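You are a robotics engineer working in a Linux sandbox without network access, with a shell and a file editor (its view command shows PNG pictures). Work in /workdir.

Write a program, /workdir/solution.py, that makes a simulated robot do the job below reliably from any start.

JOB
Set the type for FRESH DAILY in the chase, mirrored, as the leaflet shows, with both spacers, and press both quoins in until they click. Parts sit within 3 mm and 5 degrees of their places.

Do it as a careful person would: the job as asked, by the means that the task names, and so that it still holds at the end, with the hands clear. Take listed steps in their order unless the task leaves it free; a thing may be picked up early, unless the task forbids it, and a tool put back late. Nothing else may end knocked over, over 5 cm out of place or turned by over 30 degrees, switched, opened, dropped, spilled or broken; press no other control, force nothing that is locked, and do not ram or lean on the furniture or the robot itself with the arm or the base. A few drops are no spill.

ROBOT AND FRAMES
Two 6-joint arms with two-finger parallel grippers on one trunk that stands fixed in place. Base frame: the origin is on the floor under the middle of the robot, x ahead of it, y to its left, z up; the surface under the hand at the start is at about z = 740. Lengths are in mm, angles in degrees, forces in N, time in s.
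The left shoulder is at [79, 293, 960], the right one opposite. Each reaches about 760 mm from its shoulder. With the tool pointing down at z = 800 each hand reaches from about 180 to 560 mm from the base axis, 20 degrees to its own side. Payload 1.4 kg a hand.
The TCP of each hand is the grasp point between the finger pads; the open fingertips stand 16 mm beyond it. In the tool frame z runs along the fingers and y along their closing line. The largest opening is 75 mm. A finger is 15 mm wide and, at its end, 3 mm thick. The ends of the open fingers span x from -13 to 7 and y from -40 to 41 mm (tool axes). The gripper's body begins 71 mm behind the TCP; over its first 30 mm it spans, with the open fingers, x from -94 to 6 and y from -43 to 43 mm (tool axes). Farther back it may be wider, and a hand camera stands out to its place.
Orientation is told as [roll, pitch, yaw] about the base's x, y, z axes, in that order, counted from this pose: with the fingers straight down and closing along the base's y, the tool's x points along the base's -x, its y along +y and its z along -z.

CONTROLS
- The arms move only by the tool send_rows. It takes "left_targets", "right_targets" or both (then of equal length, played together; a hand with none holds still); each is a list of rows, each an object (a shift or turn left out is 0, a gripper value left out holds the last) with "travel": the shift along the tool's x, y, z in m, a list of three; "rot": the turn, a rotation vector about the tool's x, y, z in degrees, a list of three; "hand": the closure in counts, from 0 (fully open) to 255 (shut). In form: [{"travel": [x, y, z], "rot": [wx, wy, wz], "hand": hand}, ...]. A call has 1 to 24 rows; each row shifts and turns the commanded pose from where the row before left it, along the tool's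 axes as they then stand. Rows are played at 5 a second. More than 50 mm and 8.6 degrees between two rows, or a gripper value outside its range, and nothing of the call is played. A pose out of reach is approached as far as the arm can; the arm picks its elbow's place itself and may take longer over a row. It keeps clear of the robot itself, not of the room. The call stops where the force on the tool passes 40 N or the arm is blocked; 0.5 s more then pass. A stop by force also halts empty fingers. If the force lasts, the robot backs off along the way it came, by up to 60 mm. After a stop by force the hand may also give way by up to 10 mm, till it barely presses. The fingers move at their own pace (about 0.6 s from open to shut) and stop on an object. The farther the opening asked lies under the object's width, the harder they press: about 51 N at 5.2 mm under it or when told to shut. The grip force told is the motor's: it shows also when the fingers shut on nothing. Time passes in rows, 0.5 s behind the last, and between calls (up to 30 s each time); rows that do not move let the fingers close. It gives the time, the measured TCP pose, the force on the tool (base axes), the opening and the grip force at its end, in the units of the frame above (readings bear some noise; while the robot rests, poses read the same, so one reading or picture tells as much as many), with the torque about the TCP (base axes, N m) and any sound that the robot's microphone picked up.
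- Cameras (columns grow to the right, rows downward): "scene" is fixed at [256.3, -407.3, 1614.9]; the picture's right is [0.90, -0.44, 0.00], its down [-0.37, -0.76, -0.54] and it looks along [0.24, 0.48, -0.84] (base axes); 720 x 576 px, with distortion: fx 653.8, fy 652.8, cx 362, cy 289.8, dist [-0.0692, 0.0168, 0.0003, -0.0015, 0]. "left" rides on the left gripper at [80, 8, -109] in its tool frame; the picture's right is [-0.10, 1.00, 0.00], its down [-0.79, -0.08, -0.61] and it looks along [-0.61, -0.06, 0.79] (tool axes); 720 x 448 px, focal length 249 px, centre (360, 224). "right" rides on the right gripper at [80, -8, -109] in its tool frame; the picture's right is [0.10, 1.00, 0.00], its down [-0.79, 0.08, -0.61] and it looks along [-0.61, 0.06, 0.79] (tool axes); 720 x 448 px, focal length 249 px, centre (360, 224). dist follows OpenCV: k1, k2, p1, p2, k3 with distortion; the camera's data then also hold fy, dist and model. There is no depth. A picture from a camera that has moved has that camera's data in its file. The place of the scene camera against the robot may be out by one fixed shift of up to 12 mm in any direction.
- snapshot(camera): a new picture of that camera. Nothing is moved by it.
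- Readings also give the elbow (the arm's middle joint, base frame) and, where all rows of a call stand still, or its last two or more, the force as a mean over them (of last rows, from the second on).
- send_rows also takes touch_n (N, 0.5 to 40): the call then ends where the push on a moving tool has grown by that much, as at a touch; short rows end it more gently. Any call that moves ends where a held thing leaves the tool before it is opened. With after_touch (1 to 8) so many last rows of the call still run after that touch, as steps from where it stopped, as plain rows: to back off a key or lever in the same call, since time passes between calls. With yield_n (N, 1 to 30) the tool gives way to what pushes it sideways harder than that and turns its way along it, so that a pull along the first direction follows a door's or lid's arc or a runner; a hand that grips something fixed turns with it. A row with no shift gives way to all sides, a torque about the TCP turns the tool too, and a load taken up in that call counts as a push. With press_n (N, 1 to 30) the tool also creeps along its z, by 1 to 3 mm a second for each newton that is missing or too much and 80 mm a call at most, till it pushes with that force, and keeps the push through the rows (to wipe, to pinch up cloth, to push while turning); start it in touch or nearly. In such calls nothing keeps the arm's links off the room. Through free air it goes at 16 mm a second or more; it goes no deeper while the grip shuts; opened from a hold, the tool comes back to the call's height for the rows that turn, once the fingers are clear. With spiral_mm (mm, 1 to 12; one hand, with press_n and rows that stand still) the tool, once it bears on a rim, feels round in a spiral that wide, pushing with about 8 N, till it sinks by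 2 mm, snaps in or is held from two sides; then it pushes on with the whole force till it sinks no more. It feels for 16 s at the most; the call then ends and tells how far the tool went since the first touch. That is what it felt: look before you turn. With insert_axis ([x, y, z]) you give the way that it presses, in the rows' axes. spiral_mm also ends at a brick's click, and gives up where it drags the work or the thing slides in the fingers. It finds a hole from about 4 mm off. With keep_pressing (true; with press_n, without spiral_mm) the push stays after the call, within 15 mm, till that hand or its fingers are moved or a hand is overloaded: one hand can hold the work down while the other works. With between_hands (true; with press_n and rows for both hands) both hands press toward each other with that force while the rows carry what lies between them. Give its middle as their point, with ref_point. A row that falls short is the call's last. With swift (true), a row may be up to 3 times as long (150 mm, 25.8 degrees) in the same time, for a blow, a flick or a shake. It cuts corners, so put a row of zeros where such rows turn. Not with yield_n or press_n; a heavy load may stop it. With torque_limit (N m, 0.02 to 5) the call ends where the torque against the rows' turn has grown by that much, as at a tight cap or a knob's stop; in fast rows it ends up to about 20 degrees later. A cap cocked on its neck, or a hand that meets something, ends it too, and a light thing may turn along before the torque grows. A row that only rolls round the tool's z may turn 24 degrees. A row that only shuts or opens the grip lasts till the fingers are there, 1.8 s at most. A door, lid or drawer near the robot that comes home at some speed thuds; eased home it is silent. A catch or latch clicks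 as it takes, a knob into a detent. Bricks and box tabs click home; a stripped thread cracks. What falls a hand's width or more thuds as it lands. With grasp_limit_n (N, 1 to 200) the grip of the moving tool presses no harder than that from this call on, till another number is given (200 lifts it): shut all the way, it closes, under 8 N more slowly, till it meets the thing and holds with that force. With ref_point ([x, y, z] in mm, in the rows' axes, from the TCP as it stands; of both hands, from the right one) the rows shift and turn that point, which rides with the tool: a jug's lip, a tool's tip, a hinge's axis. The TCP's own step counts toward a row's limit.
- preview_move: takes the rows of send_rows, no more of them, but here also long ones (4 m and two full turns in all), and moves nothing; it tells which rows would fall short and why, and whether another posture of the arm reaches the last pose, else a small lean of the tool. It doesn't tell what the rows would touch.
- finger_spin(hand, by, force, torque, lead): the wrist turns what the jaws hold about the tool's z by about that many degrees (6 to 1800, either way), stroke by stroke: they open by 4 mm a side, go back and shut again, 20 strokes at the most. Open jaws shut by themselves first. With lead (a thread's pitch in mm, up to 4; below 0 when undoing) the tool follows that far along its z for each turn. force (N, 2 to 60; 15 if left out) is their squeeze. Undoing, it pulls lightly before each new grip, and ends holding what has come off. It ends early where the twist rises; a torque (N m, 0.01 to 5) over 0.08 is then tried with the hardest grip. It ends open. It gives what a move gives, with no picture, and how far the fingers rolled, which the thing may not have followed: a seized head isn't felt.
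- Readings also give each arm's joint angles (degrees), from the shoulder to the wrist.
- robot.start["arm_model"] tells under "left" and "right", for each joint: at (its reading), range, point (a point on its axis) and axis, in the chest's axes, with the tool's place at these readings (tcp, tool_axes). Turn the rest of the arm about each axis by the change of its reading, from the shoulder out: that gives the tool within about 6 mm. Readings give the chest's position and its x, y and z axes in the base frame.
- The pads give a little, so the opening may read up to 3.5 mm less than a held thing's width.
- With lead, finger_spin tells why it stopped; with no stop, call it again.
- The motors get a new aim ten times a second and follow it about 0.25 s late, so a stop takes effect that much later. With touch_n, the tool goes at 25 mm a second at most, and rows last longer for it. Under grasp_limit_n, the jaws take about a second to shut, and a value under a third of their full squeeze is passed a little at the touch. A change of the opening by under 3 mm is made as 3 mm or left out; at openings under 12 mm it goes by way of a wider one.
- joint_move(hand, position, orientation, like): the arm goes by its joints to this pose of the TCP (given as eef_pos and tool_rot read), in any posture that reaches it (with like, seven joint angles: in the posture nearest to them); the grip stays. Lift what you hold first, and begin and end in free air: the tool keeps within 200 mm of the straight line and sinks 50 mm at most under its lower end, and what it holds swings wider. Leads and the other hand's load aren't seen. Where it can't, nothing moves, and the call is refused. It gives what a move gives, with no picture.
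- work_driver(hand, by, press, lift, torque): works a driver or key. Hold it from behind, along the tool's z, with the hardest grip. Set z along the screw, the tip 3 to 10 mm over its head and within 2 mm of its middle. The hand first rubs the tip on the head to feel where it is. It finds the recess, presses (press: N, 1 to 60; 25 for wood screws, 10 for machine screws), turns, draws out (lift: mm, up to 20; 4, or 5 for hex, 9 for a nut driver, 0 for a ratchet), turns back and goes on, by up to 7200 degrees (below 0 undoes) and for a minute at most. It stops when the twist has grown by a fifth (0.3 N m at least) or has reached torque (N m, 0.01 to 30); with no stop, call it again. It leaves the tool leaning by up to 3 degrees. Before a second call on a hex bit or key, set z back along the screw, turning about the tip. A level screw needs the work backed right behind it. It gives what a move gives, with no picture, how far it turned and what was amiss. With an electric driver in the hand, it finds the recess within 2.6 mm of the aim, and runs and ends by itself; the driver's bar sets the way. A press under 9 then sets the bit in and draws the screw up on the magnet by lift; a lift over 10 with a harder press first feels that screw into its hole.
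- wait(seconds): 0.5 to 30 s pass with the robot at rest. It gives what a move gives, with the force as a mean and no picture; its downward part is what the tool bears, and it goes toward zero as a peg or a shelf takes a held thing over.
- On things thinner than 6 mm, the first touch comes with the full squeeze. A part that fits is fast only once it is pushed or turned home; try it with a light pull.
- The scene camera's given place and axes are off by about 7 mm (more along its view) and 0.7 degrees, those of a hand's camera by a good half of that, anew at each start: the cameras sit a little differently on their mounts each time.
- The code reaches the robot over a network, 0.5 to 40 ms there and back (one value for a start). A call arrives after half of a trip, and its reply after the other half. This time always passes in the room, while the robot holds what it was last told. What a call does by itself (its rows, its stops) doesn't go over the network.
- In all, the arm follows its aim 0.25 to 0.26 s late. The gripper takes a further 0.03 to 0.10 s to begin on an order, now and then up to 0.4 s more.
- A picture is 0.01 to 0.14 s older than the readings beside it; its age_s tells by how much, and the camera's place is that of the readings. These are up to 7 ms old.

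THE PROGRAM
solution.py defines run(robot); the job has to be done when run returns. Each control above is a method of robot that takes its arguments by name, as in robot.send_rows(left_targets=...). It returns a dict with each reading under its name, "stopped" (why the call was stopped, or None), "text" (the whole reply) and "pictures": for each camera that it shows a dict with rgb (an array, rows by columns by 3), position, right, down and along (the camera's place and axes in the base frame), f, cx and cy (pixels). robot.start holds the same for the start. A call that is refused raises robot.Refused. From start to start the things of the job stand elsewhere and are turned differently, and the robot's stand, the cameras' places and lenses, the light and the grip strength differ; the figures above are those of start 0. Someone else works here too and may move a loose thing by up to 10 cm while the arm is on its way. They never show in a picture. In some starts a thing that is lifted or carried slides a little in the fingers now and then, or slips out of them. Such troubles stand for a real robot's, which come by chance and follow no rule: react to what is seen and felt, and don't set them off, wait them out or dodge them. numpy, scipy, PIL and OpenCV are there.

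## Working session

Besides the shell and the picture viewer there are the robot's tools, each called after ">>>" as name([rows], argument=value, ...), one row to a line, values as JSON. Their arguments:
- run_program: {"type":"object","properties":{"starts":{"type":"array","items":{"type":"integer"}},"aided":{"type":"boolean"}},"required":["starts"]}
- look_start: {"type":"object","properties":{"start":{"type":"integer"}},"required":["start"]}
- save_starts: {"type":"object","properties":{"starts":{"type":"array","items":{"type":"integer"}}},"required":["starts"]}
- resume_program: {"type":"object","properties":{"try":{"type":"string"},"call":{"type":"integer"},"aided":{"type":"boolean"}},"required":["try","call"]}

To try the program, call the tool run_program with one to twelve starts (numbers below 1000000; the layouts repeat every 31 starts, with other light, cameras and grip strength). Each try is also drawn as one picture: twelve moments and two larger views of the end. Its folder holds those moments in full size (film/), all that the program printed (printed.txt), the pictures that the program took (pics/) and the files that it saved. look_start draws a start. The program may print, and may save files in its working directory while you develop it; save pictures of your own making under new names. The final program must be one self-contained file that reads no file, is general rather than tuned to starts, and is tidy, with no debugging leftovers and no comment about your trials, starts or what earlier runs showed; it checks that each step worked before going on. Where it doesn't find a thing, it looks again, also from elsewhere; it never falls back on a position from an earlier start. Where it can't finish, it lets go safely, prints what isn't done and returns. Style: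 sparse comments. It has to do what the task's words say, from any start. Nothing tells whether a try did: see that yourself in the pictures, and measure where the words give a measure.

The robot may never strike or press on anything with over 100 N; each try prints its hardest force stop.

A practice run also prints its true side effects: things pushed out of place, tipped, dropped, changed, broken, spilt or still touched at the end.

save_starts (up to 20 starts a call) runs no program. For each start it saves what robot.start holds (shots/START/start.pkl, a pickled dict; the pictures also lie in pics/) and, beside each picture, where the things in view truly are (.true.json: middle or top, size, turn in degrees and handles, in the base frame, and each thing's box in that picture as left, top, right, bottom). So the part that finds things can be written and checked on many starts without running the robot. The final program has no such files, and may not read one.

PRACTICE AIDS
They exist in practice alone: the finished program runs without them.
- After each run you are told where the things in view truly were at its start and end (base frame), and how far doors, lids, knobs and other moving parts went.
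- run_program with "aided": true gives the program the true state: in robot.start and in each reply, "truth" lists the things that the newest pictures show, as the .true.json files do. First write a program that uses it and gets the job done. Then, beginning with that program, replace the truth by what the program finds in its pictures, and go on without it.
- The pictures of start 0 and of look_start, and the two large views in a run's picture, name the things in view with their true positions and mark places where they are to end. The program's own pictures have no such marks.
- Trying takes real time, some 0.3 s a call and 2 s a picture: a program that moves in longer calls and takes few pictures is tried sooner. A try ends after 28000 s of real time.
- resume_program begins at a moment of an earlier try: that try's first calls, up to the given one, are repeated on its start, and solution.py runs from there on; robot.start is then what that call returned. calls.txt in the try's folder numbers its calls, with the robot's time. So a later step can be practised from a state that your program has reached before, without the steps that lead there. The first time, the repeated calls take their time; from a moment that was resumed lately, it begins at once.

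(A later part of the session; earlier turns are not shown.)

```bash
cd /workdir; cat src/40_find.py src/50_arm.py
```

```text
# ---------------------------------------------------------------- finding things in a picture

PATCH = np.stack(np.meshgrid(np.arange(-24.0, 25), np.arange(-24.0, 25), 0.0), -1)[:, :, 0]
YAWS = np.arange(0, 360, 6)
RESTS = [np.eye(4), turn("x", 90), turn("y", 90), turn("x", 180), turn("x", -90), turn("y", -90)]
LEVEL = stiffness([5, 5, 0.01, 0.01, 0.01, 10])


def standard(values):
    return unit(values - values.mean(-1, keepdims=True))


def glyph_at(name, points):
    return sample(SHAPES[name].glyph, (points[..., :2] + 24) * 10).astype(np.float32)


def ink(view, points):
    """1 on a red stroke, 0 on wood and about a third on the table."""
    return ramp(tones(sample(view.image, view.project(points)))[0], -0.07, 0.8)


@functools.cache
def glyph_templates():
    templates = []
    for name, R in itertools.product(TYPE_CASE, turn("z", YAWS)[:, :3, :3]):
        face = (abs(PATCH @ R) <= SHAPES[name].half).all(-1)
        templates.append(cv2.GaussianBlur(glyph_at(name, PATCH @ R) + 0.25 * ~face, (0, 0), 1.3).ravel())
    return standard(np.array(templates, np.float32))


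def glyph_match(view, thing):
    """How well the red on a block's face agrees with its letter."""
    ray = (thing.place - view.place) @ thing.pose[:3, :3]
    depths = np.linspace(0, 0.7 * RELIEF, 3) / max(-ray[2], 0.3 * norm(ray))
    expected = np.max([glyph_at(thing.kind, PATCH + depth * ray) for depth in depths], 0)
    points = carry(thing.pose, PATCH + 14 * UP)
    block = hidden((points + 30 * unit(points - view.place)).reshape(-1, 3), view.place, thing.solids(), 0)
    expected = np.maximum(expected, 0.33 * ~block.reshape(expected.shape))
    expected = cv2.GaussianBlur(expected, (0, 0), max(0.6, norm(ray) / view.focal))
    face = (abs(PATCH) <= (19, 15, 0)).all(-1)
    return standard(expected[face]) @ standard(ink(view, points)[face])


def boss_evidence(view, quoin):
    """Above zero where the brass boss is on the face that the pose gives it, below where it is opposite."""
    evidence = 0.0
    for sign in (1, -1):
        spots = [[(x + dx, dy, sign * 11.25 - BOSS / 2) for dx in (-2, 0, 2) for dy in (-2, 0, 2)] for x in (0, -11, 11)]
        spots = carry(quoin.pose, np.array(spots))
        pixels = view.project(spots)
        facing = sign * quoin.pose[:3, 2] @ unit(view.place - spots[0, 4])
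        if view.sees(spots).all():
            red, warm, _ = tones(sample(view.image, pixels).mean(1))
            yellow = (warm - red) / 2
            size = 18 * facing * view.focal / norm(view.place - quoin.place)
            evidence += sign * ramp(size, 3, 10) * np.clip((yellow[0] - yellow[1:].mean()) / 0.12 - 1, -0.7, 2)
    return evidence


def patches(view, material, z):
    """Outlines of the patches of a material, as if they lay at height z."""
    mask = cv2.morphologyEx(np.uint8(view.materials[material] > 0.5), cv2.MORPH_CLOSE, np.ones((3, 3)))
    for contour in cv2.findContours(mask, cv2.RETR_LIST, cv2.CHAIN_APPROX_SIMPLE)[0]:
        if cv2.contourArea(contour, oriented=True) < -20 and view.inside(contour, 0).all():
            outline = view.ground(contour[:, 0], z)
            if view.sharpness(outline.mean(0)) > 0.35:
                yield outline


def rectangle(outline):
    """Middle, heading, length and width of the smallest rectangle round an outline."""
    middle, (a, b), angle = cv2.minAreaRect(outline[:, :2].astype(np.float32))
    return np.r_[middle, outline[0, 2]], angle + 90 * (b > a), max(a, b), min(a, b)


def lies_on_table(view, middle, yaw, length, width):
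    ring = np.array([(x, y, 0) for x, y in arc(0, 0, 0.6 * length + 18, 0.6 * width + 18, 0, 345)])
    return view.shows(carry(shift(*middle) @ turn("z", yaw), ring), BARE).mean() > 0.5


def fitted(view, thing, others, info=LEVEL):
    thing.info = info
    adjust([view], [thing], others, (4, 2.5, 1.5))
    thing.clarity = view.sharpness(thing.place)
    thing.score = glyph_match(view, thing) * (0.8 + 0.2 * thing.support) if thing.kind in TYPE_CASE else thing.support
    return thing


def letter_guesses(view, middle):
    middles = middle + PATCH[20:29:2, 20:29:2].reshape(-1, 3)
    seen = standard(ink(view, middles[:, None] + PATCH.reshape(-1, 3)))
    scores = (glyph_templates() @ seen.T).reshape(len(TYPE_CASE), -1)
    for index in np.argsort(-scores.max(1))[:3]:
        if scores[index].max() > max(0.55, scores.max() - 0.06):
            yaw, spot = divmod(scores[index].argmax(), len(middles))
            yield Thing(list(TYPE_CASE)[index], shift(*middles[spot] - 13 * UP) @ turn("z", YAWS[yaw]))


def bar_guesses(view, outline, kinds):
    for kind, rest in itertools.product(kinds, RESTS[:1 if "short spacer" in kinds else 3]):
        x, y, height = 2 * abs(rest[:3, :3]) @ SHAPES[kind].half
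        z = TABLE + (height if kind == "quoin" else 0.7 * height)
        middle, yaw, length, width = rectangle(view.ground(view.project(outline), z))
        if abs(np.log((length + 2) / max(x, y))) < 0.22 and 0.65 * min(x, y) < width + 2 < 1.3 * min(x, y) + height:
            yield Thing(kind, shift(*middle[:2], TABLE + height / 2) @ turn("z", yaw + 90 * (y > x)) @ rest)


def unexplained(view, outline, things):
    return view.sees(outline, things, 2.5).mean() > 0.7


def find_parts(view, known):
    """The loose parts in a view that are not among the known things."""
    found = []
    for material, z, kinds in ((RED, 27, None), (BRIGHT, 15, ("quoin", "long spacer")), (DARK, 9, ("short spacer",))):
        for outline in patches(view, material, TABLE + z):
            box = rectangle(outline)
            if 18 < box[2] < 165 and box[3] < 45 and unexplained(view, outline, known + found) and lies_on_table(view, *box):
                guesses = bar_guesses(view, outline, kinds) if kinds else letter_guesses(view, box[0])
                best = max((fitted(view, guess, known) for guess in guesses), key=lambda t: t.score, default=None)
                if best and best.score > (0.3 if kinds else 0.5):
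                    found.append(best)
    return found


def best_shift(view, things, others, radius):
    """The shift in pixels that best lays the things' outlines on the picture, their middle and the match."""
    outlines = [o for o in (Outline(view, thing, others) for thing in things) if len(o.points)]
    weight = sum(o.weight @ ~o.crease for o in outlines)
    if weight < 8:
        return np.zeros(2), things[0].place, 0.0
    steps = np.arange(-radius, radius + 1, 2)
    shifts = np.stack(np.meshgrid(steps, steps), -1).reshape(-1, 2)
    total = np.zeros(len(shifts))
    for o in outlines:
        pixels, _ = o.lay()
        for material, sign in itertools.product(np.unique(o.material[~o.crease]), (1, -1)):
            rows = (o.material == material) & ~o.crease
            total += sign * o.weight[rows] @ sample(view.materials[material], (pixels - 2 * sign * o.normal)[rows, None] + shifts)
    best = np.argmax(total * (1 - 0.15 * (norm(shifts) / radius) ** 2))
    return shifts[best], np.vstack([carry(o.thing.pose, o.points) for o in outlines]).mean(0), total[best] / weight


def find_chase(view):
    guesses = []
    for outline in patches(view, BRIGHT, TABLE + BED):
        middle, yaw, length, width = rectangle(outline)
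        if 125 < length < 225 and 65 < width < 140:
            guesses += [Thing("chase", shift(*middle[:2], TABLE) @ turn("z", yaw + half)) for half in (90, -90)]
    for guess in guesses:
        guess.info = stiffness([10, 10, 10, 4, 4, 10])
        adjust([view], [guess], reaches=(12, 8, 5, 3, 2, 1.5))
    return max((g for g in guesses if g.support > 0.5), key=lambda g: g.support, default=None)
# ---------------------------------------------------------------- arms

class Mishap(Exception):
    """A step went wrong in a way that calls for a fresh look."""


# By joint, in degrees: how far a command must lead to overcome friction, steadily or for one row, up and down.
LEAD = np.array([[0.3, 1.3, 0.5, 0.95, 1.0, 0.7], [-0.35, -2.1, -0.7, -1.4, -1.0, -0.75]])
KICK = np.array([[0.8, 2.1, 1.4, 1.7, 1.6, 1.2], [-0.8, -2.8, -2.0, -1.9, -1.6, -1.2]])
KICK_GAIN = np.array([0.35, 0.65, 1.0, 0.65, 0.3, 0.4])
LEAST_SCATTER = np.array([0.05, 0.08, 0.3, 0.1, 0.04, 0.05])
MOST_SCATTER = np.array([0.13, 0.33, 0.35, 0.3, 0.16, 0.19])
JOINT_SETS = np.array(list(itertools.product((0, 1), repeat=6)))[1:]
ROW_SHIFT, ROW_TURN, ROWS = 48.0, 8.4, 24


class Arm:
    """One soft arm: offsets its joints' friction and learns from pictures where its hand truly is."""

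    def __init__(self, robot, name):
        self.robot, self.name, self.side = robot, name, SIDE[name]
        self.lead, self.kick = LEAD.copy(), KICK.copy()
        self.errors, self.doubt = np.zeros(9), np.diag([2.0] * 6 + [8.0] * 3) ** 2
        self.residue = np.eye(4)
        self.held = self.grip = None
        self.read(robot.start)
        self.command = self.q
        picture = robot.start["pictures"][name]
        self.balance = colour_balance(picture["rgb"])
        view, hand = View(picture), Thing("hand", self.pose, hand_shape(self.opening))
        view.info = stiffness([2.2, 2.2, 5, 0.22, 0.22, 0.22], view.pose[:3, :3])
        adjust([view], [hand], reaches=(14, 10, 6, 4, 2.5, 1.5))
        self.mount = inv(hand.pose) @ view.pose

    def read(self, reply):
        self.reply = reply
        self.q = np.delete(reply[self.name + "_joint angles"], 2)
        self.opening = reply[self.name + "_grip_width"]

    def pose_at(self, q):
        return shift(*self.errors[6:]) @ forward(self.side, q + self.errors[:6]) @ self.residue

    @property
    def pose(self):
        return self.pose_at(self.q)

    def joints(self, pose):
        q, slack = inverse(self.side, shift(*-self.errors[6:]) @ pose @ inv(self.residue))
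        return q - self.errors[:6], slack

    def strain(self, poses):
        """A cost for poses near the limits of the arm, infinite beyond them."""
        q, slack = self.joints(poses)
        room = np.minimum(q - JOINT_RANGE[0], JOINT_RANGE[1] - q).min(-1)
        cost = 6 * ramp(slack, 45, 5) ** 2 + 3 * ramp(room, 20, 5) + abs(q[..., 5]) / 150 + abs(q[..., 4] - 90) / 60
        return np.where((slack > 5) & (room > 5) & (self.side * poses[..., 1, 3] > -230), cost, np.inf)

    def slopes(self, pivot):
        q = self.q + self.errors[:6]
        return jacobian(self.side, q, self.residue @ inv(self.pose) @ pivot)

    def picture(self):
        view = View(self.robot.snapshot(camera=self.name)["pictures"][self.name], self.balance)
        view.pose = self.pose @ self.mount
        view.riders = [Thing("hand", self.pose, hand_shape(self.opening))]
        if self.held:
            self.held.pose = self.pose @ self.grip
            view.riders.append(self.held)
        return view

    def locate(self, view, learn=False):
        """Take the hand's true pose from a view that has been fitted to the scene."""
        true = view.pose @ inv(self.mount)
        self.residue = np.eye(4)
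        if learn:
            H = np.c_[self.slopes(self.pose), np.eye(6, 3)]
            gain = self.doubt @ H.T @ inv(H @ self.doubt @ H.T + np.diag([4, 4, 2, 1, 1, 1]) ** 2)
            self.errors = self.errors + gain @ between(self.pose, true)
            self.doubt += np.diag([0.1] * 6 + [0.5] * 3) ** 2 - gain @ H @ self.doubt
        self.residue = inv(self.pose) @ true

    def play(self, commands, **row):
        rows = []
        for command in commands:
            a, b = forward(self.side, self.command), forward(self.side, command)
            step = between(a, b)
            count = 1 + int(max(norm(step[:3]) / ROW_SHIFT, norm(step[3:]) / ROW_TURN))
            for i in range(count):
                axes = blend(a, b, i / count)[:3, :3] / count
                rows.append(dict(row, travel=(step[:3] @ axes / 1000).tolist(), rot=(step[3:] @ axes).tolist()))
            self.command = command
        for i in range(0, len(rows), ROWS):
            self.read(self.robot.send_rows(**{self.name + "_targets": rows[i:i + ROWS]}))
            if self.reply["stopped"]:
                reason = self.reply["stopped"]
                self.anchor()
                raise Mishap(reason)

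    def anchor(self):
        """Set the commanded pose afresh, as rows only tell changes of it."""
        self.command = self.q + self.lead.mean(0)
        pose = forward(self.side, self.command) @ DOWN
        angles = Rotation.from_matrix(pose[:3, :3]).as_euler("xyz", degrees=True)
        try:
            self.read(self.robot.joint_move(hand=self.name, position=pose[:3, 3].tolist(), orientation=angles.tolist()))
        except self.robot.Refused:
            self.command = self.q

    def signed(self, table, way):
        return np.select([way > 0, way < 0], table, self.lead.mean(0))

    def learn(self, table, way, correction, usual):
        table += np.array([way > 0, way < 0]) * np.clip(correction, -0.3, 0.3)
        np.clip(table, usual - 1.2, usual + 1.2, out=table)

    def follow(self, path):
        """Go through these joint angles, each joint's command leading it by its friction."""
        at, way, commands = self.q, np.zeros(6), []
        for q in np.clip(path, JOINT_RANGE[0] + 2, JOINT_RANGE[1] - 2):
            moves = abs(q - at) > 0.2
            way, at = np.where(moves, q - at, way), np.where(moves, q, at)
            commands.append(q + self.signed(self.lead, way))
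        self.play([self.q + 0.7 * (commands[0] - path[0]), *commands, commands[-1]])
        self.learn(self.lead, way, 0.3 * (path[-1] - self.q), LEAD)

    def line(self, a, b, pace=35.0):
        step = between(a, b)
        count = 1 + int(max(norm(step[:3]) / pace, norm(step[3:]) / 7))
        return [self.joints(blend(a, b, (i + 1) / count))[0] for i in range(count)]

    def go(self, pose, pace=15.0):
        self.follow(self.line(self.pose, pose, pace))

    def jog(self, change, learn=True):
        """Turn joints by a little; one that is to turn less than it would slip gets a short kick."""
        small, target = abs(change) < 0.6, self.q + change
        rest = target + self.signed(self.lead, change * ~small)
        kick = self.q + self.signed(self.kick, change) + change / KICK_GAIN
        self.play([self.q + self.lead.mean(0), np.where(small, kick, rest), rest])
        if learn:
            self.learn(self.kick, change * small, 0.4 * (target - self.q) / KICK_GAIN, KICK)
            self.learn(self.lead, change * ~small, 0.3 * (target - self.q), LEAD)

    def trim(self, pivot, target, weights):
        """Bring a frame that rides with the hand nearer to the target, by the joints that do it most surely."""
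        slopes = (weights @ self.slopes(pivot)) * JOINT_SETS[:, None]
        error = weights @ between(pivot, target)
        normal = np.swapaxes(slopes, 1, 2) @ slopes
        changes = np.linalg.solve(normal + 0.05 * np.eye(6), (error @ slopes)[..., None])
        scatter = np.minimum(LEAST_SCATTER + 0.35 * abs(changes[..., 0]), MOST_SCATTER)
        costs = norm((slopes @ changes)[..., 0] - error) ** 2 + (np.einsum("sjj->sj", normal) * scatter ** 2).sum(1)
        self.jog(changes[costs.argmin(), :, 0])

    def set_opening(self, width):
        self.play([self.q + self.lead.mean(0)])
        self.play([self.command], hand=int(round(255 * np.clip(1 - width / 75, 0, 1))))
```

```bash
cd /workdir; cat src/60_scene.py src/70_plan.py
```

```text
# ---------------------------------------------------------------- what is known of the table

CELL = 10.0
CELLS = np.stack(np.meshgrid(np.arange(150, 900, CELL), np.arange(-520, 560, CELL), TABLE, indexing="ij"), -1)[:, :, 0]
LEAFLET_LEAN = 28.0


def mismatch(thing, pose):
    """Distance and angle between a thing and a pose, whichever way round it fits best."""
    steps = np.array([between(thing.pose @ S, pose) for S in thing.shape.symmetries])
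    return norm(steps[0, :3]), norm(steps[:, 3:]).min()


class Scene:
    def __init__(self):
        self.chase = None
        self.loose, self.placed, self.walls = [], [], []
        self.bare = np.zeros(CELLS.shape[:2], bool)

    @property
    def forme(self):
        return [self.chase, *self.placed] if self.chase else []

    @property
    def things(self):
        return self.forme + self.loose

    def in_view(self, view, share=0.7):
        return [t for t in self.loose if view.sharpness(t.place) > 0.35 and view.sees(t.corners()).mean() >= share]

    def align(self, view, radius):
        """Roughly lay the known things over the picture by moving the view."""
        groups = [[t] for t in self.in_view(view)] + [self.forme] * bool(self.chase)
        matches = [(*best_shift(view, group, self.things, radius), 1 + 2 * (self.chase in group)) for group in groups]
        matches = [match for match in matches if match[2] > 0.15]
        if not matches:
            return
        shifts, points, scores, weights = map(np.array, zip(*matches))
        targets, prior = view.project(points) + shifts, view.pose
        info = stiffness([radius / 4] * 3 + [radius / 16] * 3)
        for scale in np.geomspace(radius, 4, 8):
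            miss, *nudged = view.project(points + 0.01 * np.eye(4, 3, -1)[:, None]) - targets
            slope = np.moveaxis(nudged - miss, 0, -1) * -100
            A = np.concatenate([slope, np.radians(np.cross((points - view.place)[:, None], slope))], -1).reshape(-1, 6)
            weight = np.repeat(scores * weights / (1 + (norm(miss) / scale) ** 2) ** 2, 2)
            gradient = A.T @ (weight * miss.ravel()) + info @ between(prior, view.pose)
            view.pose = moved(view.pose, -np.linalg.solve(A.T @ (weight[:, None] * A) + info, gradient))

    def fit(self, view, play):
        loose = self.in_view(view)
        before = [t.pose for t in loose]
        for thing in loose:
            thing.info = stiffness([play, play, 0.01, 0.01, 0.01, 3])
        view.info = stiffness([5, 5, 5, 2, 2, 2])
        adjust([view], loose + self.forme, self.loose)
        for thing, pose in zip(loose, before):
            if thing.support < 0.35:
                thing.pose = pose

    def look(self, arm, radius=30):
        """Take a picture, find out where the hand is, and bring the list of things up to date."""
        view = arm.picture()
        self.align(view, radius)
        self.fit(view, 2)
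        if not any(t.support > 0.4 for t in self.in_view(view) + self.forme):
            self.merge(view)
            self.fit(view, 30)
        if not self.chase:
            self.note_chase(view)
        self.merge(view)
        self.fit(view, 2)
        arm.locate(view, learn=sum(t.seen * (t.support > 0.4) for t in self.in_view(view) + self.forme) > 100)
        for quoin in (t for t in self.in_view(view, 1) if t.kind == "quoin" and t.support > 0.4):
            quoin.boss += boss_evidence(view, quoin)
            if quoin.boss < 0:
                quoin.pose, quoin.boss = quoin.pose @ shift(z=-BOSS) @ turn("x", 180), -quoin.boss
        near = norm(CELLS - view.place) < 2.6 * (view.place[2] - TABLE)
        self.bare |= near & view.sees(CELLS) & (view.shows(CELLS, BARE) > 0.5)
        return view

    def note_chase(self, view):
        chase = find_chase(view)
        if chase:
            yaw = (heading(chase.pose[:3, 0]) + 90) % 180 - 90
            place = view.ground(view.project(chase.place), TABLE)
            self.chase = Thing("chase", shift(*place) @ turn("z", yaw))
            self.chase.info = LEVEL
            self.fit(view, 5)

    def merge(self, view):
        gone = [t for t in self.in_view(view, 1) if t.support < 0.25 and t.seen > 15]
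        for new in find_parts(view, self.forme):
            old = min(self.loose, key=lambda t: norm(t.place - new.place), default=None)
            if old and norm(old.place - new.place) < 15:
                same = old.kind == new.kind and (mismatch(old, new.pose)[1] < 15 or old.kind == "quoin"
                                                 and mismatch(old, new.pose @ turn("x", 180))[1] < 15)
                better = new.clarity * new.score ** 3 > old.clarity * old.score ** 3
                if same and better:
                    old.clarity, old.score = new.clarity, new.score
                if old not in gone and (same or not better):
                    continue
                self.loose.remove(old)
            self.loose.append(new)
        self.loose = [t for t in self.loose if t not in gone]

    def track(self, arm):
        """Take a picture after a small move and find out where the hand is."""
        view = arm.picture()
        for rough in (False, True):
            view.pose = arm.pose @ arm.mount
            if rough:
                self.align(view, 24)
            near_chase = self.chase and norm(self.chase.place - arm.pose[:3, 3]) < 130
            things = self.forme + ([] if near_chase and arm.held else self.in_view(view, 0.25))
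            view.info = stiffness([2, 2, 2, 0.4, 0.4, 0.4])
            adjust([view], things, self.loose, (7, 4, 2.5, 1.5))
            if sum(t.seen * (t.support - 0.35) for t in things) >= 0:
                arm.locate(view)
                return view
        raise Mishap("the picture does not show what it should")

    def note_leaflet(self):
        """Put a leaning wall where the bare table ends behind the chase."""
        bare = cv2.morphologyEx(np.uint8(self.bare), cv2.MORPH_OPEN, np.ones((3, 3))) > 0
        ends = CELLS[len(bare) - 1 - bare[::-1].argmax(0), np.arange(bare.shape[1])][bare.any(0)]
        guesses = self.chase.pose @ shift(np.arange(90, 230, 4)[:, None]) @ turn("z", np.arange(-24, 25, 2))
        local = carry(inv(guesses.reshape(-1, 4, 4)), ends)
        close = ramp(abs(local[..., 0]), 14, 4) * (abs(local[..., 1]) < 300)
        best = close.sum(1).argmax()
        span = local[best, close[best] > 0, 1]
        if len(span) > 8:
            middle, half = span.max() - 215, np.array([40, 245, 170])
            pose = guesses.reshape(-1, 4, 4)[best] @ shift(y=middle) @ turn("y", LEAFLET_LEAN) @ shift(half[0], 0, half[2])
            self.walls = [Thing("leaflet", pose, bar_shape(half, BRIGHT))]

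    def free_spots(self, part, anchors):
        """For each anchor, a place near it with room for the part and the fingers."""
        things = [t for t in self.things if t is not part] + self.walls
        table = self.bare | (clearance(CELLS[:, :, None] + 3 * UP, self.things + [part]) < 20)
        table = cv2.morphologyEx(np.uint8(table), cv2.MORPH_CLOSE, np.ones((3, 3)))
        free = np.pad(table & (clearance(CELLS[:, :, None] + 3 * UP, things) > 3), 1)
        room = cv2.distanceTransform(free, cv2.DIST_L2, 5)[1:-1, 1:-1] * CELL - 5 - norm(part.shape.half[:2])
        merit = np.where(room > 5, 6 * np.minimum(room, 35), -np.inf)
        best = {np.argmax(merit - norm(CELLS[..., :2] - anchor[:2])) for anchor in anchors}
        return [CELLS.reshape(-1, 3)[i] for i in sorted(best) if room.flat[i] > 5]
# ---------------------------------------------------------------- planning grasps and regrasps

TILTS = (-40, -30, -20, -10, 0, 10, 20, 27, 34, 41, 48, 54)
SHALLOW, DEEP = 7.0, 12.0
PICK_SPARE, PUT_SPARE = 14, 4
MOST_DROP = 8.0
TRANSFER_COST = 8.0

Transfer = collections.namedtuple("Transfer", "arm grasp width pick put final")


def rest_of(pose):
    return max(RESTS, key=lambda rest: rest[2, :3] @ pose[2, :3])


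def grasps_of(shape, rest):
    """Hand poses in a part's frame with their width and cost, for the part lying in this way."""
    half = abs(rest[:3, :3]) @ shape.half
    for yaw in (0, 90, 180, 270):
        along, across = half[:2] if yaw % 180 == 0 else half[1::-1]
        deep = min(DEEP, 2 * half[2] - 5)
        holds = [(deep, x) for x in ((0, -15, 15, -30, 30) if along > 25 else (0, -0.35 * along, 0.35 * along))]
        holds += [(SHALLOW, 0)] if deep == DEEP else []
        for tilt, (depth, x) in itertools.product(TILTS, holds if across < 22 else ()):
            centring = np.clip(depth * np.tan(np.radians(tilt - 21)) / 2, -0.3 * along, 0.3 * along)
            tip = shift(x + centring, 0, half[2] - depth + 5.4 * abs(np.sin(np.radians(tilt))))
            cost = ((tilt - 8) / 28) ** 2 + 2.5 * abs(x) / along + (depth < deep)
            yield inv(rest) @ turn("z", yaw) @ tip @ turn("y", -tilt) @ DOWN @ inv(TIP), round(2 * across), cost


def leaning(pose, shape, axis, angle):
    """The pose turned about one of its level axes or the upright, its lowest point as high as before."""
    rest = rest_of(pose)
    turned = pose @ inv(rest) @ turn(axis, angle) @ rest
    return shift(z=(abs(turned[2, :3]) - abs(pose[2, :3])) @ shape.half) @ turned


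def variants(pose, shape, axes, angles, price):
    yield pose, 0.0
    for axis, angle, sign in itertools.product(axes, angles, (1, -1)):
        yield leaning(pose, shape, axis, sign * angle), price * angle


class Stations:
    """Poses at which a part may be taken or let go, with the cost of each arm and grasp there."""

    def __init__(self, planner, entries):
        self.planner = planner
        self.nodes, self.poses, price, self.spare = map(np.array, zip(*entries))
        self.checked = np.zeros(len(price), bool)
        self.costs = np.full((len(planner.arms), len(price), len(planner.grasps)), np.inf, np.float32)
        height = np.einsum("pk,gkj->pgj", self.poses[:, 2], planner.grasps)
        lowest = (height[..., :3] @ HAND_TIPS.T).min(-1) + height[..., 3] - TABLE
        pose, grasp = np.nonzero(lowest > 9)
        tools = self.poses[pose] @ planner.grasps[grasp]
        tilt = np.degrees(np.arctan2(-tools[:, 2, 0], -tools[:, 2, 2]))
        poor_view = 0.6 * np.maximum(abs(tilt - 8) - 26, 0) * (self.nodes[pose] == planner.GOAL)
        for costs, arm in zip(self.costs, planner.arms):
            costs[pose, grasp] = price[pose] + arm.strain(tools) + poor_view + 3 * ramp(lowest[pose, grasp], 20, 9)

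    def check(self, index):
        """Add the cost of coming near other things at one pose."""
        planner, spare = self.planner, self.spare[index]
        self.checked[index] = True
        least, ample = (0.3, 2.5) if spare == PUT_SPARE else (1.5, 7)
        for width in np.unique(planner.widths):
            rows = np.flatnonzero((planner.widths == width) & np.isfinite(self.costs[:, index]).any(0))
            local = hand_points(width, spare)
            points = carry(self.poses[index] @ planner.grasps[rows], local)
            tips = local[:, 2] > -10
            gap = np.min([clearance(points[:, tips], planner.obstacles), clearance(points[:, ~tips], planner.obstacles) - 4,
                          clearance(points, planner.scene.walls) - 4], 0)
            fits = (gap > least) & (points[..., 2].min(1) > TABLE + 2.5)
            self.costs[:, index, rows] += np.where(fits, 3 * ramp(gap, ample, least) ** 2, np.inf)


class Planner:
    """Finds the cheapest chain of grasps that takes a part to its goal, if need be by way of the table."""

    START, GOAL = 0, 1

    def __init__(self, scene, arms, part, goal):
        self.scene, self.arms, self.part, self.goal = scene, arms, part, goal
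        self.obstacles = [t for t in scene.things if t is not part]
        self.holder = next((arm for arm in arms if arm.held is part), None)
        now = rest_of(part.pose)
        self.rests = [now]
        if all((now @ S)[2, 2] < 0.5 for S in part.shape.symmetries):
            self.rests += [RESTS[0]] + ([RESTS[1], RESTS[4]] if now[2, 2] < -0.5 else [])
        grasps = [grasp for rest in self.rests for grasp in grasps_of(part.shape, rest)]
        if self.holder:
            grasps.append((inv(self.holder.grip), round(2 * abs(self.holder.grip[1, :3]) @ part.shape.half), 0))
        self.grasps, self.widths, self.prices = map(np.array, zip(*grasps))

    def ends(self):
        pose, shape = self.part.pose, self.part.shape
        starts = [*variants(pose, shape, "xy", (8, 16), 0.45), *list(variants(pose, shape, "z", (12, 24, 36), 0.4))[1:]]
        picks = [(self.START, pose, price, PICK_SPARE) for pose, price in starts]
        puts = [(self.GOAL, shift(z=drop) @ pose @ S, price + 0.3 * drop, PUT_SPARE)
                for pose, price in variants(self.goal, shape, "y" * (self.part.kind == "long spacer"), (4, 8, 12), 0.6)
                for S in shape.symmetries for drop in np.linspace(0, MOST_DROP, 5)]
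        return picks, puts

    def stopovers(self):
        place, shape = self.part.place, self.part.shape
        anchors = [place, *np.array([(400, 0), (300, 0), (450, 130), (450, -130), (380, 280), (380, -280)])]
        poses = [shift(*spot + abs(rest[2, :3]) @ shape.half * UP) @ turn("z", yaw) @ rest
                 for spot in self.scene.free_spots(self.part, anchors) for yaw in range(0, 360, 30) for rest in self.rests]
        picks = [(node, pose, 0, PICK_SPARE) for node, pose in enumerate(poses, 2)]
        puts = [(node, leant, price + norm(pose[:3, 3] - place) / 500, PICK_SPARE) for node, pose in enumerate(poses, 2)
                for leant, price in variants(pose, shape, "xy" * (len(self.rests) > 1), (12,), 0.15)]
        return picks, puts

    def search(self, picks, puts):
        picks, puts = Stations(self, picks), Stations(self, puts)
        for _ in range(400):
            to_go = np.full(max(picks.nodes.max(), self.GOAL) + 1, np.inf, np.float32)
            to_go[self.GOAL] = 0
            for _ in range(5):
                onward = puts.costs + to_go[puts.nodes, None]
                whole = picks.costs + (onward.min(1) + self.prices + TRANSFER_COST)[:, None]
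                np.minimum.at(to_go, picks.nodes, whole.min((0, 2)))
            if self.holder:
                whole[:, picks.nodes == self.START] = np.inf
                arm = self.arms.index(self.holder)
                whole[arm, 0, -1] = to_go[self.START] = onward[arm, :, -1].min() + TRANSFER_COST
                picks.checked[0] = True
            if np.isinf(to_go[self.START]):
                break
            node, route, settled = self.START, [], True
            while node != self.GOAL:
                rows = np.flatnonzero(picks.nodes == node)
                arm, row, grasp = np.unravel_index(whole[:, rows].argmin(), whole[:, rows].shape)
                pick, put = rows[row], onward[arm, :, grasp].argmin()
                node = puts.nodes[put]
                route.append(Transfer(self.arms[arm], self.grasps[grasp], self.widths[grasp],
                                      picks.poses[pick], puts.poses[put], node == self.GOAL))
                for stations, index in ((picks, pick), (puts, put)):
                    if not stations.checked[index]:
                        stations.check(index)
                        settled = False
            if settled:
                return route, to_go[self.START]
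        return [], np.inf

    def route(self):
        picks, puts = self.ends()
        route, cost = self.search(picks, puts)
        if cost > 2 * TRANSFER_COST + 3:
            more_picks, more_puts = self.stopovers()
            route = self.search(picks + more_picks, puts + more_puts)[0] or route
        return route
```

```bash
cd /workdir; cat src/80_job.py; cat dev/hook.py
```

```text
# ---------------------------------------------------------------- the job

ROW_X, QUOIN_X = 28.2, 23.8
SHORT_SPACER_Y, LONG_SPACER_Y, QUOIN_Y = -54.6, 20.0, -71.45
CLOSE_UP = (0.5, 1.1, 1.6, 1.9, 0.9)  # letters are set a little tight, to leave room for the last of the line


def layout():
    """Each part in the leaflet's order, with its place in the chase and how far to the right of it to aim."""
    yield "short spacer", (0, SHORT_SPACER_Y), 0
    yield "long spacer", (0, LONG_SPACER_Y), 0
    for word, x in (("FRESH", ROW_X), ("DAILY", -ROW_X)):
        widths = np.array([TYPE_CASE[letter][0] for letter in word])
        start = SHORT_SPACER_Y + SHAPES["short spacer"].half[1]
        gap = (CHASE_IN[1] - start - widths.sum()) / (len(word) + 1)
        for letter, y, tight in zip(word, start + np.cumsum(widths + gap) - widths / 2, CLOSE_UP):
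            yield letter, (x, y), tight
    yield "quoin", (QUOIN_X, QUOIN_Y), 0
    yield "quoin", (-QUOIN_X, QUOIN_Y), 0


FLOOR = TABLE + BED
CRUISE, HOVER = 62.0, 45.0


def weights(tolerances, axes=np.eye(3)):
    return np.kron(np.eye(2), axes.T) / np.array(tolerances, float)[:, None]


def sole(part):
    """Points round the bottom of a part."""
    rest = rest_of(part.pose)
    a, b, c = abs(rest[:3, :3]) @ part.shape.half
    ring = np.array([(a, b, -c), (-a, b, -c), (-a, -b, -c), (a, -b, -c)])
    return carry(part.pose @ inv(rest), np.linspace(ring, np.roll(ring, 1, 0), 10, endpoint=False).reshape(-1, 3))


class Ledge:
    """The top of a wall or a part that another part has to get past on its way down."""

    def __init__(self, planes):
        top = planes[planes[:, 2].argmax()]
        self.sides = planes[abs(planes[:, 2]) < 0.5]
        middle = np.linalg.lstsq(planes[:, :3], -planes[:, 3], rcond=None)[0]
        self.top = middle[2] - top @ np.r_[middle, 1]
        self.caution = 0.0

    def margin(self, points, way):
        passing = points + np.maximum(points[..., 2:] - self.top, 0) * way
        return (passing @ self.sides[:, :3].T + self.sides[:, 3]).max(-1).min(-1) - self.caution


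def best_entry(part, way, ledges, wanted):
    """The pose near the part's from which it best clears the ledges going that way, and by how much."""
    offsets = PATCH[4:-4, 4:-4].reshape(-1, 3) * 0.3
    margins = np.array([ledge.margin(sole(part) + offsets[:, None], way) for ledge in ledges])
    best = np.argmin((np.maximum(np.reshape(wanted, (-1, 1)) - margins, 0) ** 2).sum(0) + 0.01 * norm(offsets) ** 2)
    return shift(*offsets[best]) @ part.pose, margins[:, best]


class Compositor:
    def __init__(self, robot):
        self.arms = [Arm(robot, name) for name in SIDE]
        self.scene = Scene()
        self.at_work = set(self.arms)

    def raised(self, arm, pose):
        points = hand_points(round(arm.opening), 0)
        if arm.held:
            points = np.vstack([points, carry(arm.grip, CORNERS * arm.held.shape.half)])
        pose = shift(z=max(0, TABLE + CRUISE - carry(pose, points)[:, 2].min())) @ pose
        return shift(x=min(0, clearance(carry(pose, points), self.scene.walls) - 20)) @ pose

    def travel(self, arm, pose):
        """Go up, across over the top of the parts, and down."""
        path = arm.line(arm.pose, self.raised(arm, arm.pose), 18)
        arm.residue = np.eye(4)
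        start, end = arm.pose_at(path[-1]), self.raised(arm, pose)
        a, b = path[-1], arm.joints(end)[0]
        count = 2 + int(max(norm(between(start, end)[:3]) / 38, norm(b - a) / 9))
        for t in np.linspace(0, 1, count + 1)[1:]:
            passing = arm.pose_at(a + t * (b - a))
            passing[2, 3] = start[2, 3] + t * (end[2, 3] - start[2, 3])
            path.append(arm.joints(self.raised(arm, passing))[0])
        arm.follow(path + arm.line(end, pose, 12))

    def park(self, arm):
        self.travel(arm, shift(300, 420 * arm.side, 970) @ turn("z", 25 * arm.side) @ DOWN)
        self.at_work.discard(arm)

    def engage(self, arm):
        for other in self.at_work - {arm}:
            self.park(other)
        self.at_work.add(arm)

    def survey(self):
        for arm in self.arms[::-1]:
            self.engage(arm)
            for x, y, tilt in ((290, 250, -5), (440, 250, 15), (440, 30, 15), (290, 50, -5)):
                self.travel(arm, shift(x, y * arm.side + 30, 940) @ turn("y", -tilt) @ DOWN)
                self.scene.look(arm, 44)

    def watch(self, arm):
        view = self.scene.track(arm)
        if arm.held:
            self.check_grip(arm, view)
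        return view

    def check_grip(self, arm, view):
        """Measure how the part sits between the fingers."""
        part, fits = arm.held, []
        if arm.opening < 6:
            raise Mishap(f"{part.kind} slipped out of the fingers")
        for play, reaches in ((0.6, (3, 2, 1.5)), (6, (14, 9, 6, 4, 2.5, 1.5))):
            part.pose = arm.pose @ arm.grip
            part.info = stiffness([play, 0.2, play, 0.3, 2 * play, 0.3], arm.pose[:3, :3], (arm.pose @ TIP)[:3, 3] - part.place)
            adjust([view], [part], self.scene.things, reaches)
            fits.append((part.support - 0.1 * len(fits), part.pose))
            if part.support > 0.6:
                break
        support, pose = max(fits, key=lambda fit: fit[0])
        if support > 0.3:
            arm.grip = inv(arm.pose) @ pose
        part.pose = arm.pose @ arm.grip

    def steer(self, arm, target, scale, tries):
        """Bring the held part, or else the fingertips, to the target by sight; tells the miss in tolerances."""
        for left in range(tries, -1, -1):
            pivot = arm.held.pose if arm.held else arm.pose @ TIP
            error = between(pivot, target)
            miss = abs(scale @ error).max()
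            if miss < 1 + 0.08 * (tries - left) or not left:
                return miss
            if norm(error[:3]) > 8 or norm(error[3:]) > 5:
                arm.go(target @ inv(pivot) @ arm.pose, 6)
            else:
                arm.trim(pivot, target, scale)
            self.watch(arm)

    def take(self, part, transfer):
        """Grip the part; tells whether it still lay as planned."""
        arm, planned = transfer.arm, part.pose
        hold = inv(part.pose) @ transfer.pick @ transfer.grasp @ TIP
        self.engage(arm)
        self.travel(arm, shift(z=HOVER) @ transfer.pick @ transfer.grasp)
        arm.set_opening(75)
        self.scene.look(arm)
        if part not in self.scene.loose or max(mismatch(part, planned)) > 6:
            return False
        arm.set_opening(transfer.width + PICK_SPARE)
        target = part.pose @ hold
        axes = turn("z", heading(target[:3, 1]) - 90)[:3, :3]
        self.steer(arm, shift(z=18) @ target, weights([3, 2.2, 4, 1.5, 2, 2], axes), 4)
        if part.seen > 20 and part.support < 0.2:
            raise Mishap(f"{part.kind} is no longer where it was")
        if self.steer(arm, target, weights([1.3, 1.6, 1.0, 1.5, 2.2, 2.5], axes), 8) > 2.5:
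            raise Mishap(f"the fingers did not get round {part.kind}")
        grip = inv(arm.pose) @ part.pose
        arm.set_opening(0)
        if not -5 < arm.opening - transfer.width < 1.5:
            arm.set_opening(max(arm.opening + 8, transfer.width + PICK_SPARE))
            raise Mishap(f"{part.kind} was not gripped by its faces")
        across = grip[:3, abs(inv(transfer.grasp)[1, :3]).argmax()]
        squared = Rotation.align_vectors([(0, np.sign(across[1]), 0)], [across])[0].as_matrix()
        arm.held, arm.grip = part, frame(squared @ grip[:3, :3], grip[:3, 3] * (1, 0, 1))
        self.scene.loose.remove(part)
        return True

    def release(self, arm, spare):
        part = arm.held
        width = 2 * abs(arm.grip[1, :3]) @ part.shape.half
        arm.set_opening(width + spare)
        arm.held = None
        arm.go(shift(z=HOVER) @ arm.pose, 8)
        arm.set_opening(75)

    def bring(self, transfer, height):
        arm = transfer.arm
        self.travel(arm, shift(z=height) @ transfer.put @ inv(arm.grip))
        self.check_grip(arm, self.scene.look(arm))

    def put_down(self, transfer):
        arm, part = transfer.arm, transfer.arm.held
        self.bring(transfer, HOVER)
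        self.steer(arm, shift(z=7) @ transfer.put, weights([4, 4, 4, 3, 3, 5]), 3)
        self.steer(arm, transfer.put, weights([5, 5, 1.5, 3, 3, 6]), 4)
        self.release(arm, PICK_SPARE)
        part.pose = settled(part, TABLE)
        self.scene.loose.append(part)
        self.scene.look(arm)

    def lower_in(self, arm, target):
        """Get the held part's bottom below the rim, each last stretch by the shoulder alone, whose arc is sure."""
        part, aimed = arm.held, Thing(arm.held.kind, target)
        ledges = [Ledge(planes) for thing in self.scene.forme for planes in thing.solids()]
        ledges = [ledge for ledge in ledges if ledge.margin(sole(aimed), -UP) < 6]
        tall = [ledge for ledge in ledges if ledge.top > FLOOR + 18]
        low = [ledge for ledge in ledges if ledge not in tall]

        def entry(level, way, chosen, wanted):
            return best_entry(Thing(part.kind, shift(z=level - aimed.bottom) @ target), way, chosen, wanted)

        if tall:
            self.steer(arm, entry(FLOOR + 33, -UP, tall, 4.5)[0], weights([3, 2, 3.5, 1.3, 1.3, 1.3]), 5)
        self.steer(arm, entry(FLOOR + 19, -UP, ledges, [3 * (ledge in tall) for ledge in ledges])[0],
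                   weights([3, 2.5, 3.5, 1.2, 1.2, 1.2]), 5)
        for _ in range(36):
            deepest = sole(part)[:, 2].mean() + aimed.bottom - sole(aimed)[:, 2].mean()
            if deepest < TABLE + RIM - 1.8:
                return
            slope = arm.slopes(part.pose)[:3, 1]
            way = slope / -slope[2]
            ahead = [ledge for ledge in low if ledge.top < max(deepest + 0.9, TABLE + RIM + 0.5)]
            level, stop = max(ledge.top for ledge in ahead), TABLE + RIM - 4
            aim, margins = entry(level + 1.8, way, ahead + tall, [1.6] * len(ahead) + [0.8] * len(tall))
            if margins[:len(ahead)].min() < 0.5 and level > TABLE + RIM + 1.5:
                ahead, stop = [ledge for ledge in ahead if ledge.top > TABLE + RIM + 1.5], TABLE + RIM + 1
                aim, margins = entry(level + 1.8, way, ahead + tall, [1.6] * len(ahead) + [0.8] * len(tall))
            actual = np.array([ledge.margin(sole(part), way) for ledge in ahead])
            error = between(part.pose, aim)
            angle = np.degrees(0.6 / part.shape.half.max())
            if (actual > np.minimum(0.7, margins[:len(ahead)] - 0.35)).all() and norm(error[:2]) < 2.5 and norm(error[3:]) < 3.5:
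                arm.jog(np.eye(6)[1] * (stop - deepest) / slope[2], learn=False)
                self.watch(arm)
                met = [ledge for ledge in ahead if abs(ledge.top - part.bottom) < 1]
                if met:
                    min(met, key=lambda ledge: ledge.margin(sole(part), way) + 2 * ledge.caution).caution += 0.35
            else:
                arm.trim(part.pose, aim, weights([0.6, 0.6, 1.0, 1.5 * angle, 1.5 * angle, angle]))
                self.watch(arm)
        raise Mishap(f"{part.kind} would not go in")

    def set_in(self, transfer):
        arm, part = transfer.arm, transfer.arm.held
        self.bring(transfer, HOVER)
        self.lower_in(arm, transfer.put)
        angle = np.degrees(0.6 / part.shape.half.max())
        self.steer(arm, transfer.put, weights([1.1, 0.6, 1.2, 2.5, 2.5, angle]), 7)
        if part.kind == "quoin":
            self.press(arm)
        self.release(arm, PUT_SPARE)
        part.pose = settled(part, FLOOR)
        self.scene.placed.append(part)
        view = self.scene.look(arm)
        for thing in self.scene.placed:
            thing.info = stiffness([1.5, 1.5, 0.02, 0.02, 0.02, 2])
        view.info = stiffness([2, 2, 2, 1, 1, 1])
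        adjust([view], self.scene.forme, self.scene.loose)

    def press(self, arm):
        start = arm.pose
        for depth in (10, 20, 30, 45, 60):
            arm.play(arm.line(start, shift(z=-depth) @ start, 100)[-1:] * 2)
            print(depth, arm.reply["text"], between(start, arm.pose))
            if "click" in arm.reply["text"]:
                break
        arm.play([arm.q + arm.lead.mean(0)])
        self.watch(arm)

    def recover(self):
        for arm in self.at_work:
            if arm.held and arm.opening < 6:
                arm.held = None
            arm.go(self.raised(arm, arm.pose), 12)
            if not arm.held:
                arm.set_opening(75)
            self.scene.look(arm)

    def compose(self, kind, goal):
        for _ in range(10):
            held = [arm.held for arm in self.arms if arm.held]
            parts = held or [t for t in self.scene.loose if t.kind == kind]
            try:
                if not parts:
                    self.survey()
                    continue
                part = max(parts, key=lambda t: t.score)
                route = Planner(self.scene, self.arms, part, goal).route()
                if not route:
                    return False
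                if held or self.take(part, route[0]):
                    if route[0].final:
                        self.set_in(route[0])
                        return True
                    self.put_down(route[0])
            except Mishap as mishap:
                print(f"Trying again: {mishap}")
                self.recover()
        return False

    def work(self):
        self.survey()
        self.scene.note_leaflet()
        for kind, (x, y), tight in layout():
            if not self.compose(kind, self.scene.chase.pose @ shift(x, y - tight, BED + SHAPES[kind].half[2])):
                print(f"Not done: {kind}")
                break
        for arm in list(self.at_work):
            self.park(arm)


def settled(part, floor):
    """The pose in which a part comes to lie flat."""
    rest = rest_of(part.pose)
    yaw = heading((part.pose @ inv(rest))[:3, 0])
    return shift(*sole(part).mean(0)[:2], floor + abs(rest[2, :3]) @ part.shape.half) @ turn("z", yaw) @ rest


def run(robot):
    Compositor(robot).work()


# ---- development hooks
import pickle, time, traceback
np.set_printoptions(suppress=True, precision=1, linewidth=220)
_T = open('trace.txt', 'w', buffering=1); _V = []; _J = []; _N = [0]; _C = []
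def _p(*a, **k): print(*a, file=_T, **k)
def _wrap(cls, name, before=None, after=None):
    f = getattr(cls, name)
    def g(*a, **k):
        s = before(*a, **k) if before else None
        try: r = f(*a, **k)
        except Mishap as e:
            if not hasattr(e, 'seen'): e.seen = 1; _p('  MISHAP in', name, e)
            raise
        if after: after(r, s, *a, **k)
        return r
    setattr(cls, name, g)
def _rel(sc, t):
    T = inv(sc.chase.pose) @ t.pose; T = min((T @ S for S in t.shape.symmetries), key=lambda M: -np.trace(M))
    d = between(np.eye(4), T); d[2] -= BED + t.shape.half[2]; return d
def _rec(tag):
    def f(view, s, sc, arm, *a):
        _V.append(dict(n=_N[0], tag=tag, arm=arm.name, pose=view.pose, q=arm.q, mount=arm.mount, opening=arm.opening, hand=view.riders[0].pose, balance=arm.balance,
                       things=[(t.kind, t.pose, t.support, t.seen) for t in sc.things], nforme=len(sc.forme), held=arm.held and (arm.held.kind, arm.held.pose), truth=_N[1:]))
        if tag == 'look': _p(f'  #{_N[0]} look {arm.name} t={arm.reply["clock"]:.0f} corr', between(s, arm.pose), ' '.join(f'{t.kind[0]}{t.support*10:.0f}' for t in sc.in_view(view) + sc.forme[:1]), 'n', len(sc.loose))
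        else: _p(f'    #{_N[0]} corr', between(s, arm.pose), f'ch{sc.chase.support:.2f}/{sc.chase.seen:.0f}', end='' if arm.held else '\n')
    return f
_wrap(Scene, 'look', lambda sc, arm, *a: arm.pose, _rec('look'))
_wrap(Scene, 'track', lambda sc, arm: arm.pose, _rec('track'))
def _grip(r, s, c, arm, view):
    _V[-1]['held'] = (arm.held.kind, arm.held.pose); d = between(s, arm.grip)
    _p(f' grip{arm.held.support:.2f}', d[[0, 2, 4]], 'at', _rel(c.scene, arm.held), 'F', np.array(arm.reply[arm.name + '_force']).round())
_wrap(Compositor, 'check_grip', lambda c, arm, view: arm.grip, _grip)
_wrap(Compositor, 'steer', None, lambda r, s, c, arm, target, *a: _p(f'   steer miss {r:.1f}', between(arm.held.pose if arm.held else arm.pose @ TIP, target)))
def _jog(r, s, arm, change, **k): _J.append(('jog', arm.name, change, arm.q - s, arm.q, arm.lead.copy(), arm.kick.copy())); _p('      jog', change, arm.q - s)
_wrap(Arm, 'jog', lambda arm, *a, **k: arm.q, _jog)
_wrap(Arm, 'follow', lambda arm, *a, **k: arm.q, lambda r, s, arm, path: _J.append(('follow', arm.name, path[-1] - s, arm.q - s, arm.q, arm.lead.copy(), arm.kick.copy())))
def _desc(t):
    a, b = t.pick @ t.grasp, t.put @ t.grasp; f = lambda T: round(np.degrees(np.arctan2(-T[2, 0], -T[2, 2]))); l = lambda T: round(np.degrees(np.arccos(min(1, abs(T[2, :3]).max()))))
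    return f"{t.arm.name} w{t.width} tilt {f(a)}/{l(t.pick)}>{f(b)}/{l(t.put)} from {t.pick[:3, 3]} to {t.put[:3, 3]}"
_wrap(Planner, 'route', None, lambda r, s, p: _p('PLAN', p.part.kind, ' ; '.join(map(_desc, r))))
_wrap(Compositor, 'set_in', None, lambda r, s, c, *a: _p('SET', ' '.join(f'{t.kind[0]}{_rel(c.scene, t)[[0, 1, 5]]}{t.support:.1f}' for t in c.scene.placed)))
_wrap(Compositor, '__init__', None, lambda r, s, c, *a: _C.append(c))
class _Stop(Exception): pass
class _Robot:
    def __init__(s, r): s.r = r; s.start = r.start; s.Refused = r.Refused
    def __getattr__(s, name):
        def f(**k):
            if _N[0] >= _MAXCALLS: raise _Stop()
            _N[0] += 1; r = getattr(s.r, name)(**k)
            if 'truth' in r: _N[1:] = [r['truth']]
            if r['stopped'] or any(w in r['text'] for w in ('click', 'thud', 'sound', 'heard')): _p('  TEXT', _N[0], r['stopped'], [l for l in r['text'].split('\n') if not l.startswith(('left_', 'right_', 'chest', 'clock'))])
            return r
        return f
_run = run
def run(robot):
    try: _run(_Robot(robot))
    except _Stop: print('stopped by limit')
    except Exception: e = "\n".join(l for l in traceback.format_exc().split("\n") if "^^" not in l and "~~" not in l); _p(e[-900:]); print(e[-200:])
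    finally:
        pickle.dump(dict(V=_V, J=_J), open('log.pkl', 'wb')); print('cpu', round(time.process_time()))
```

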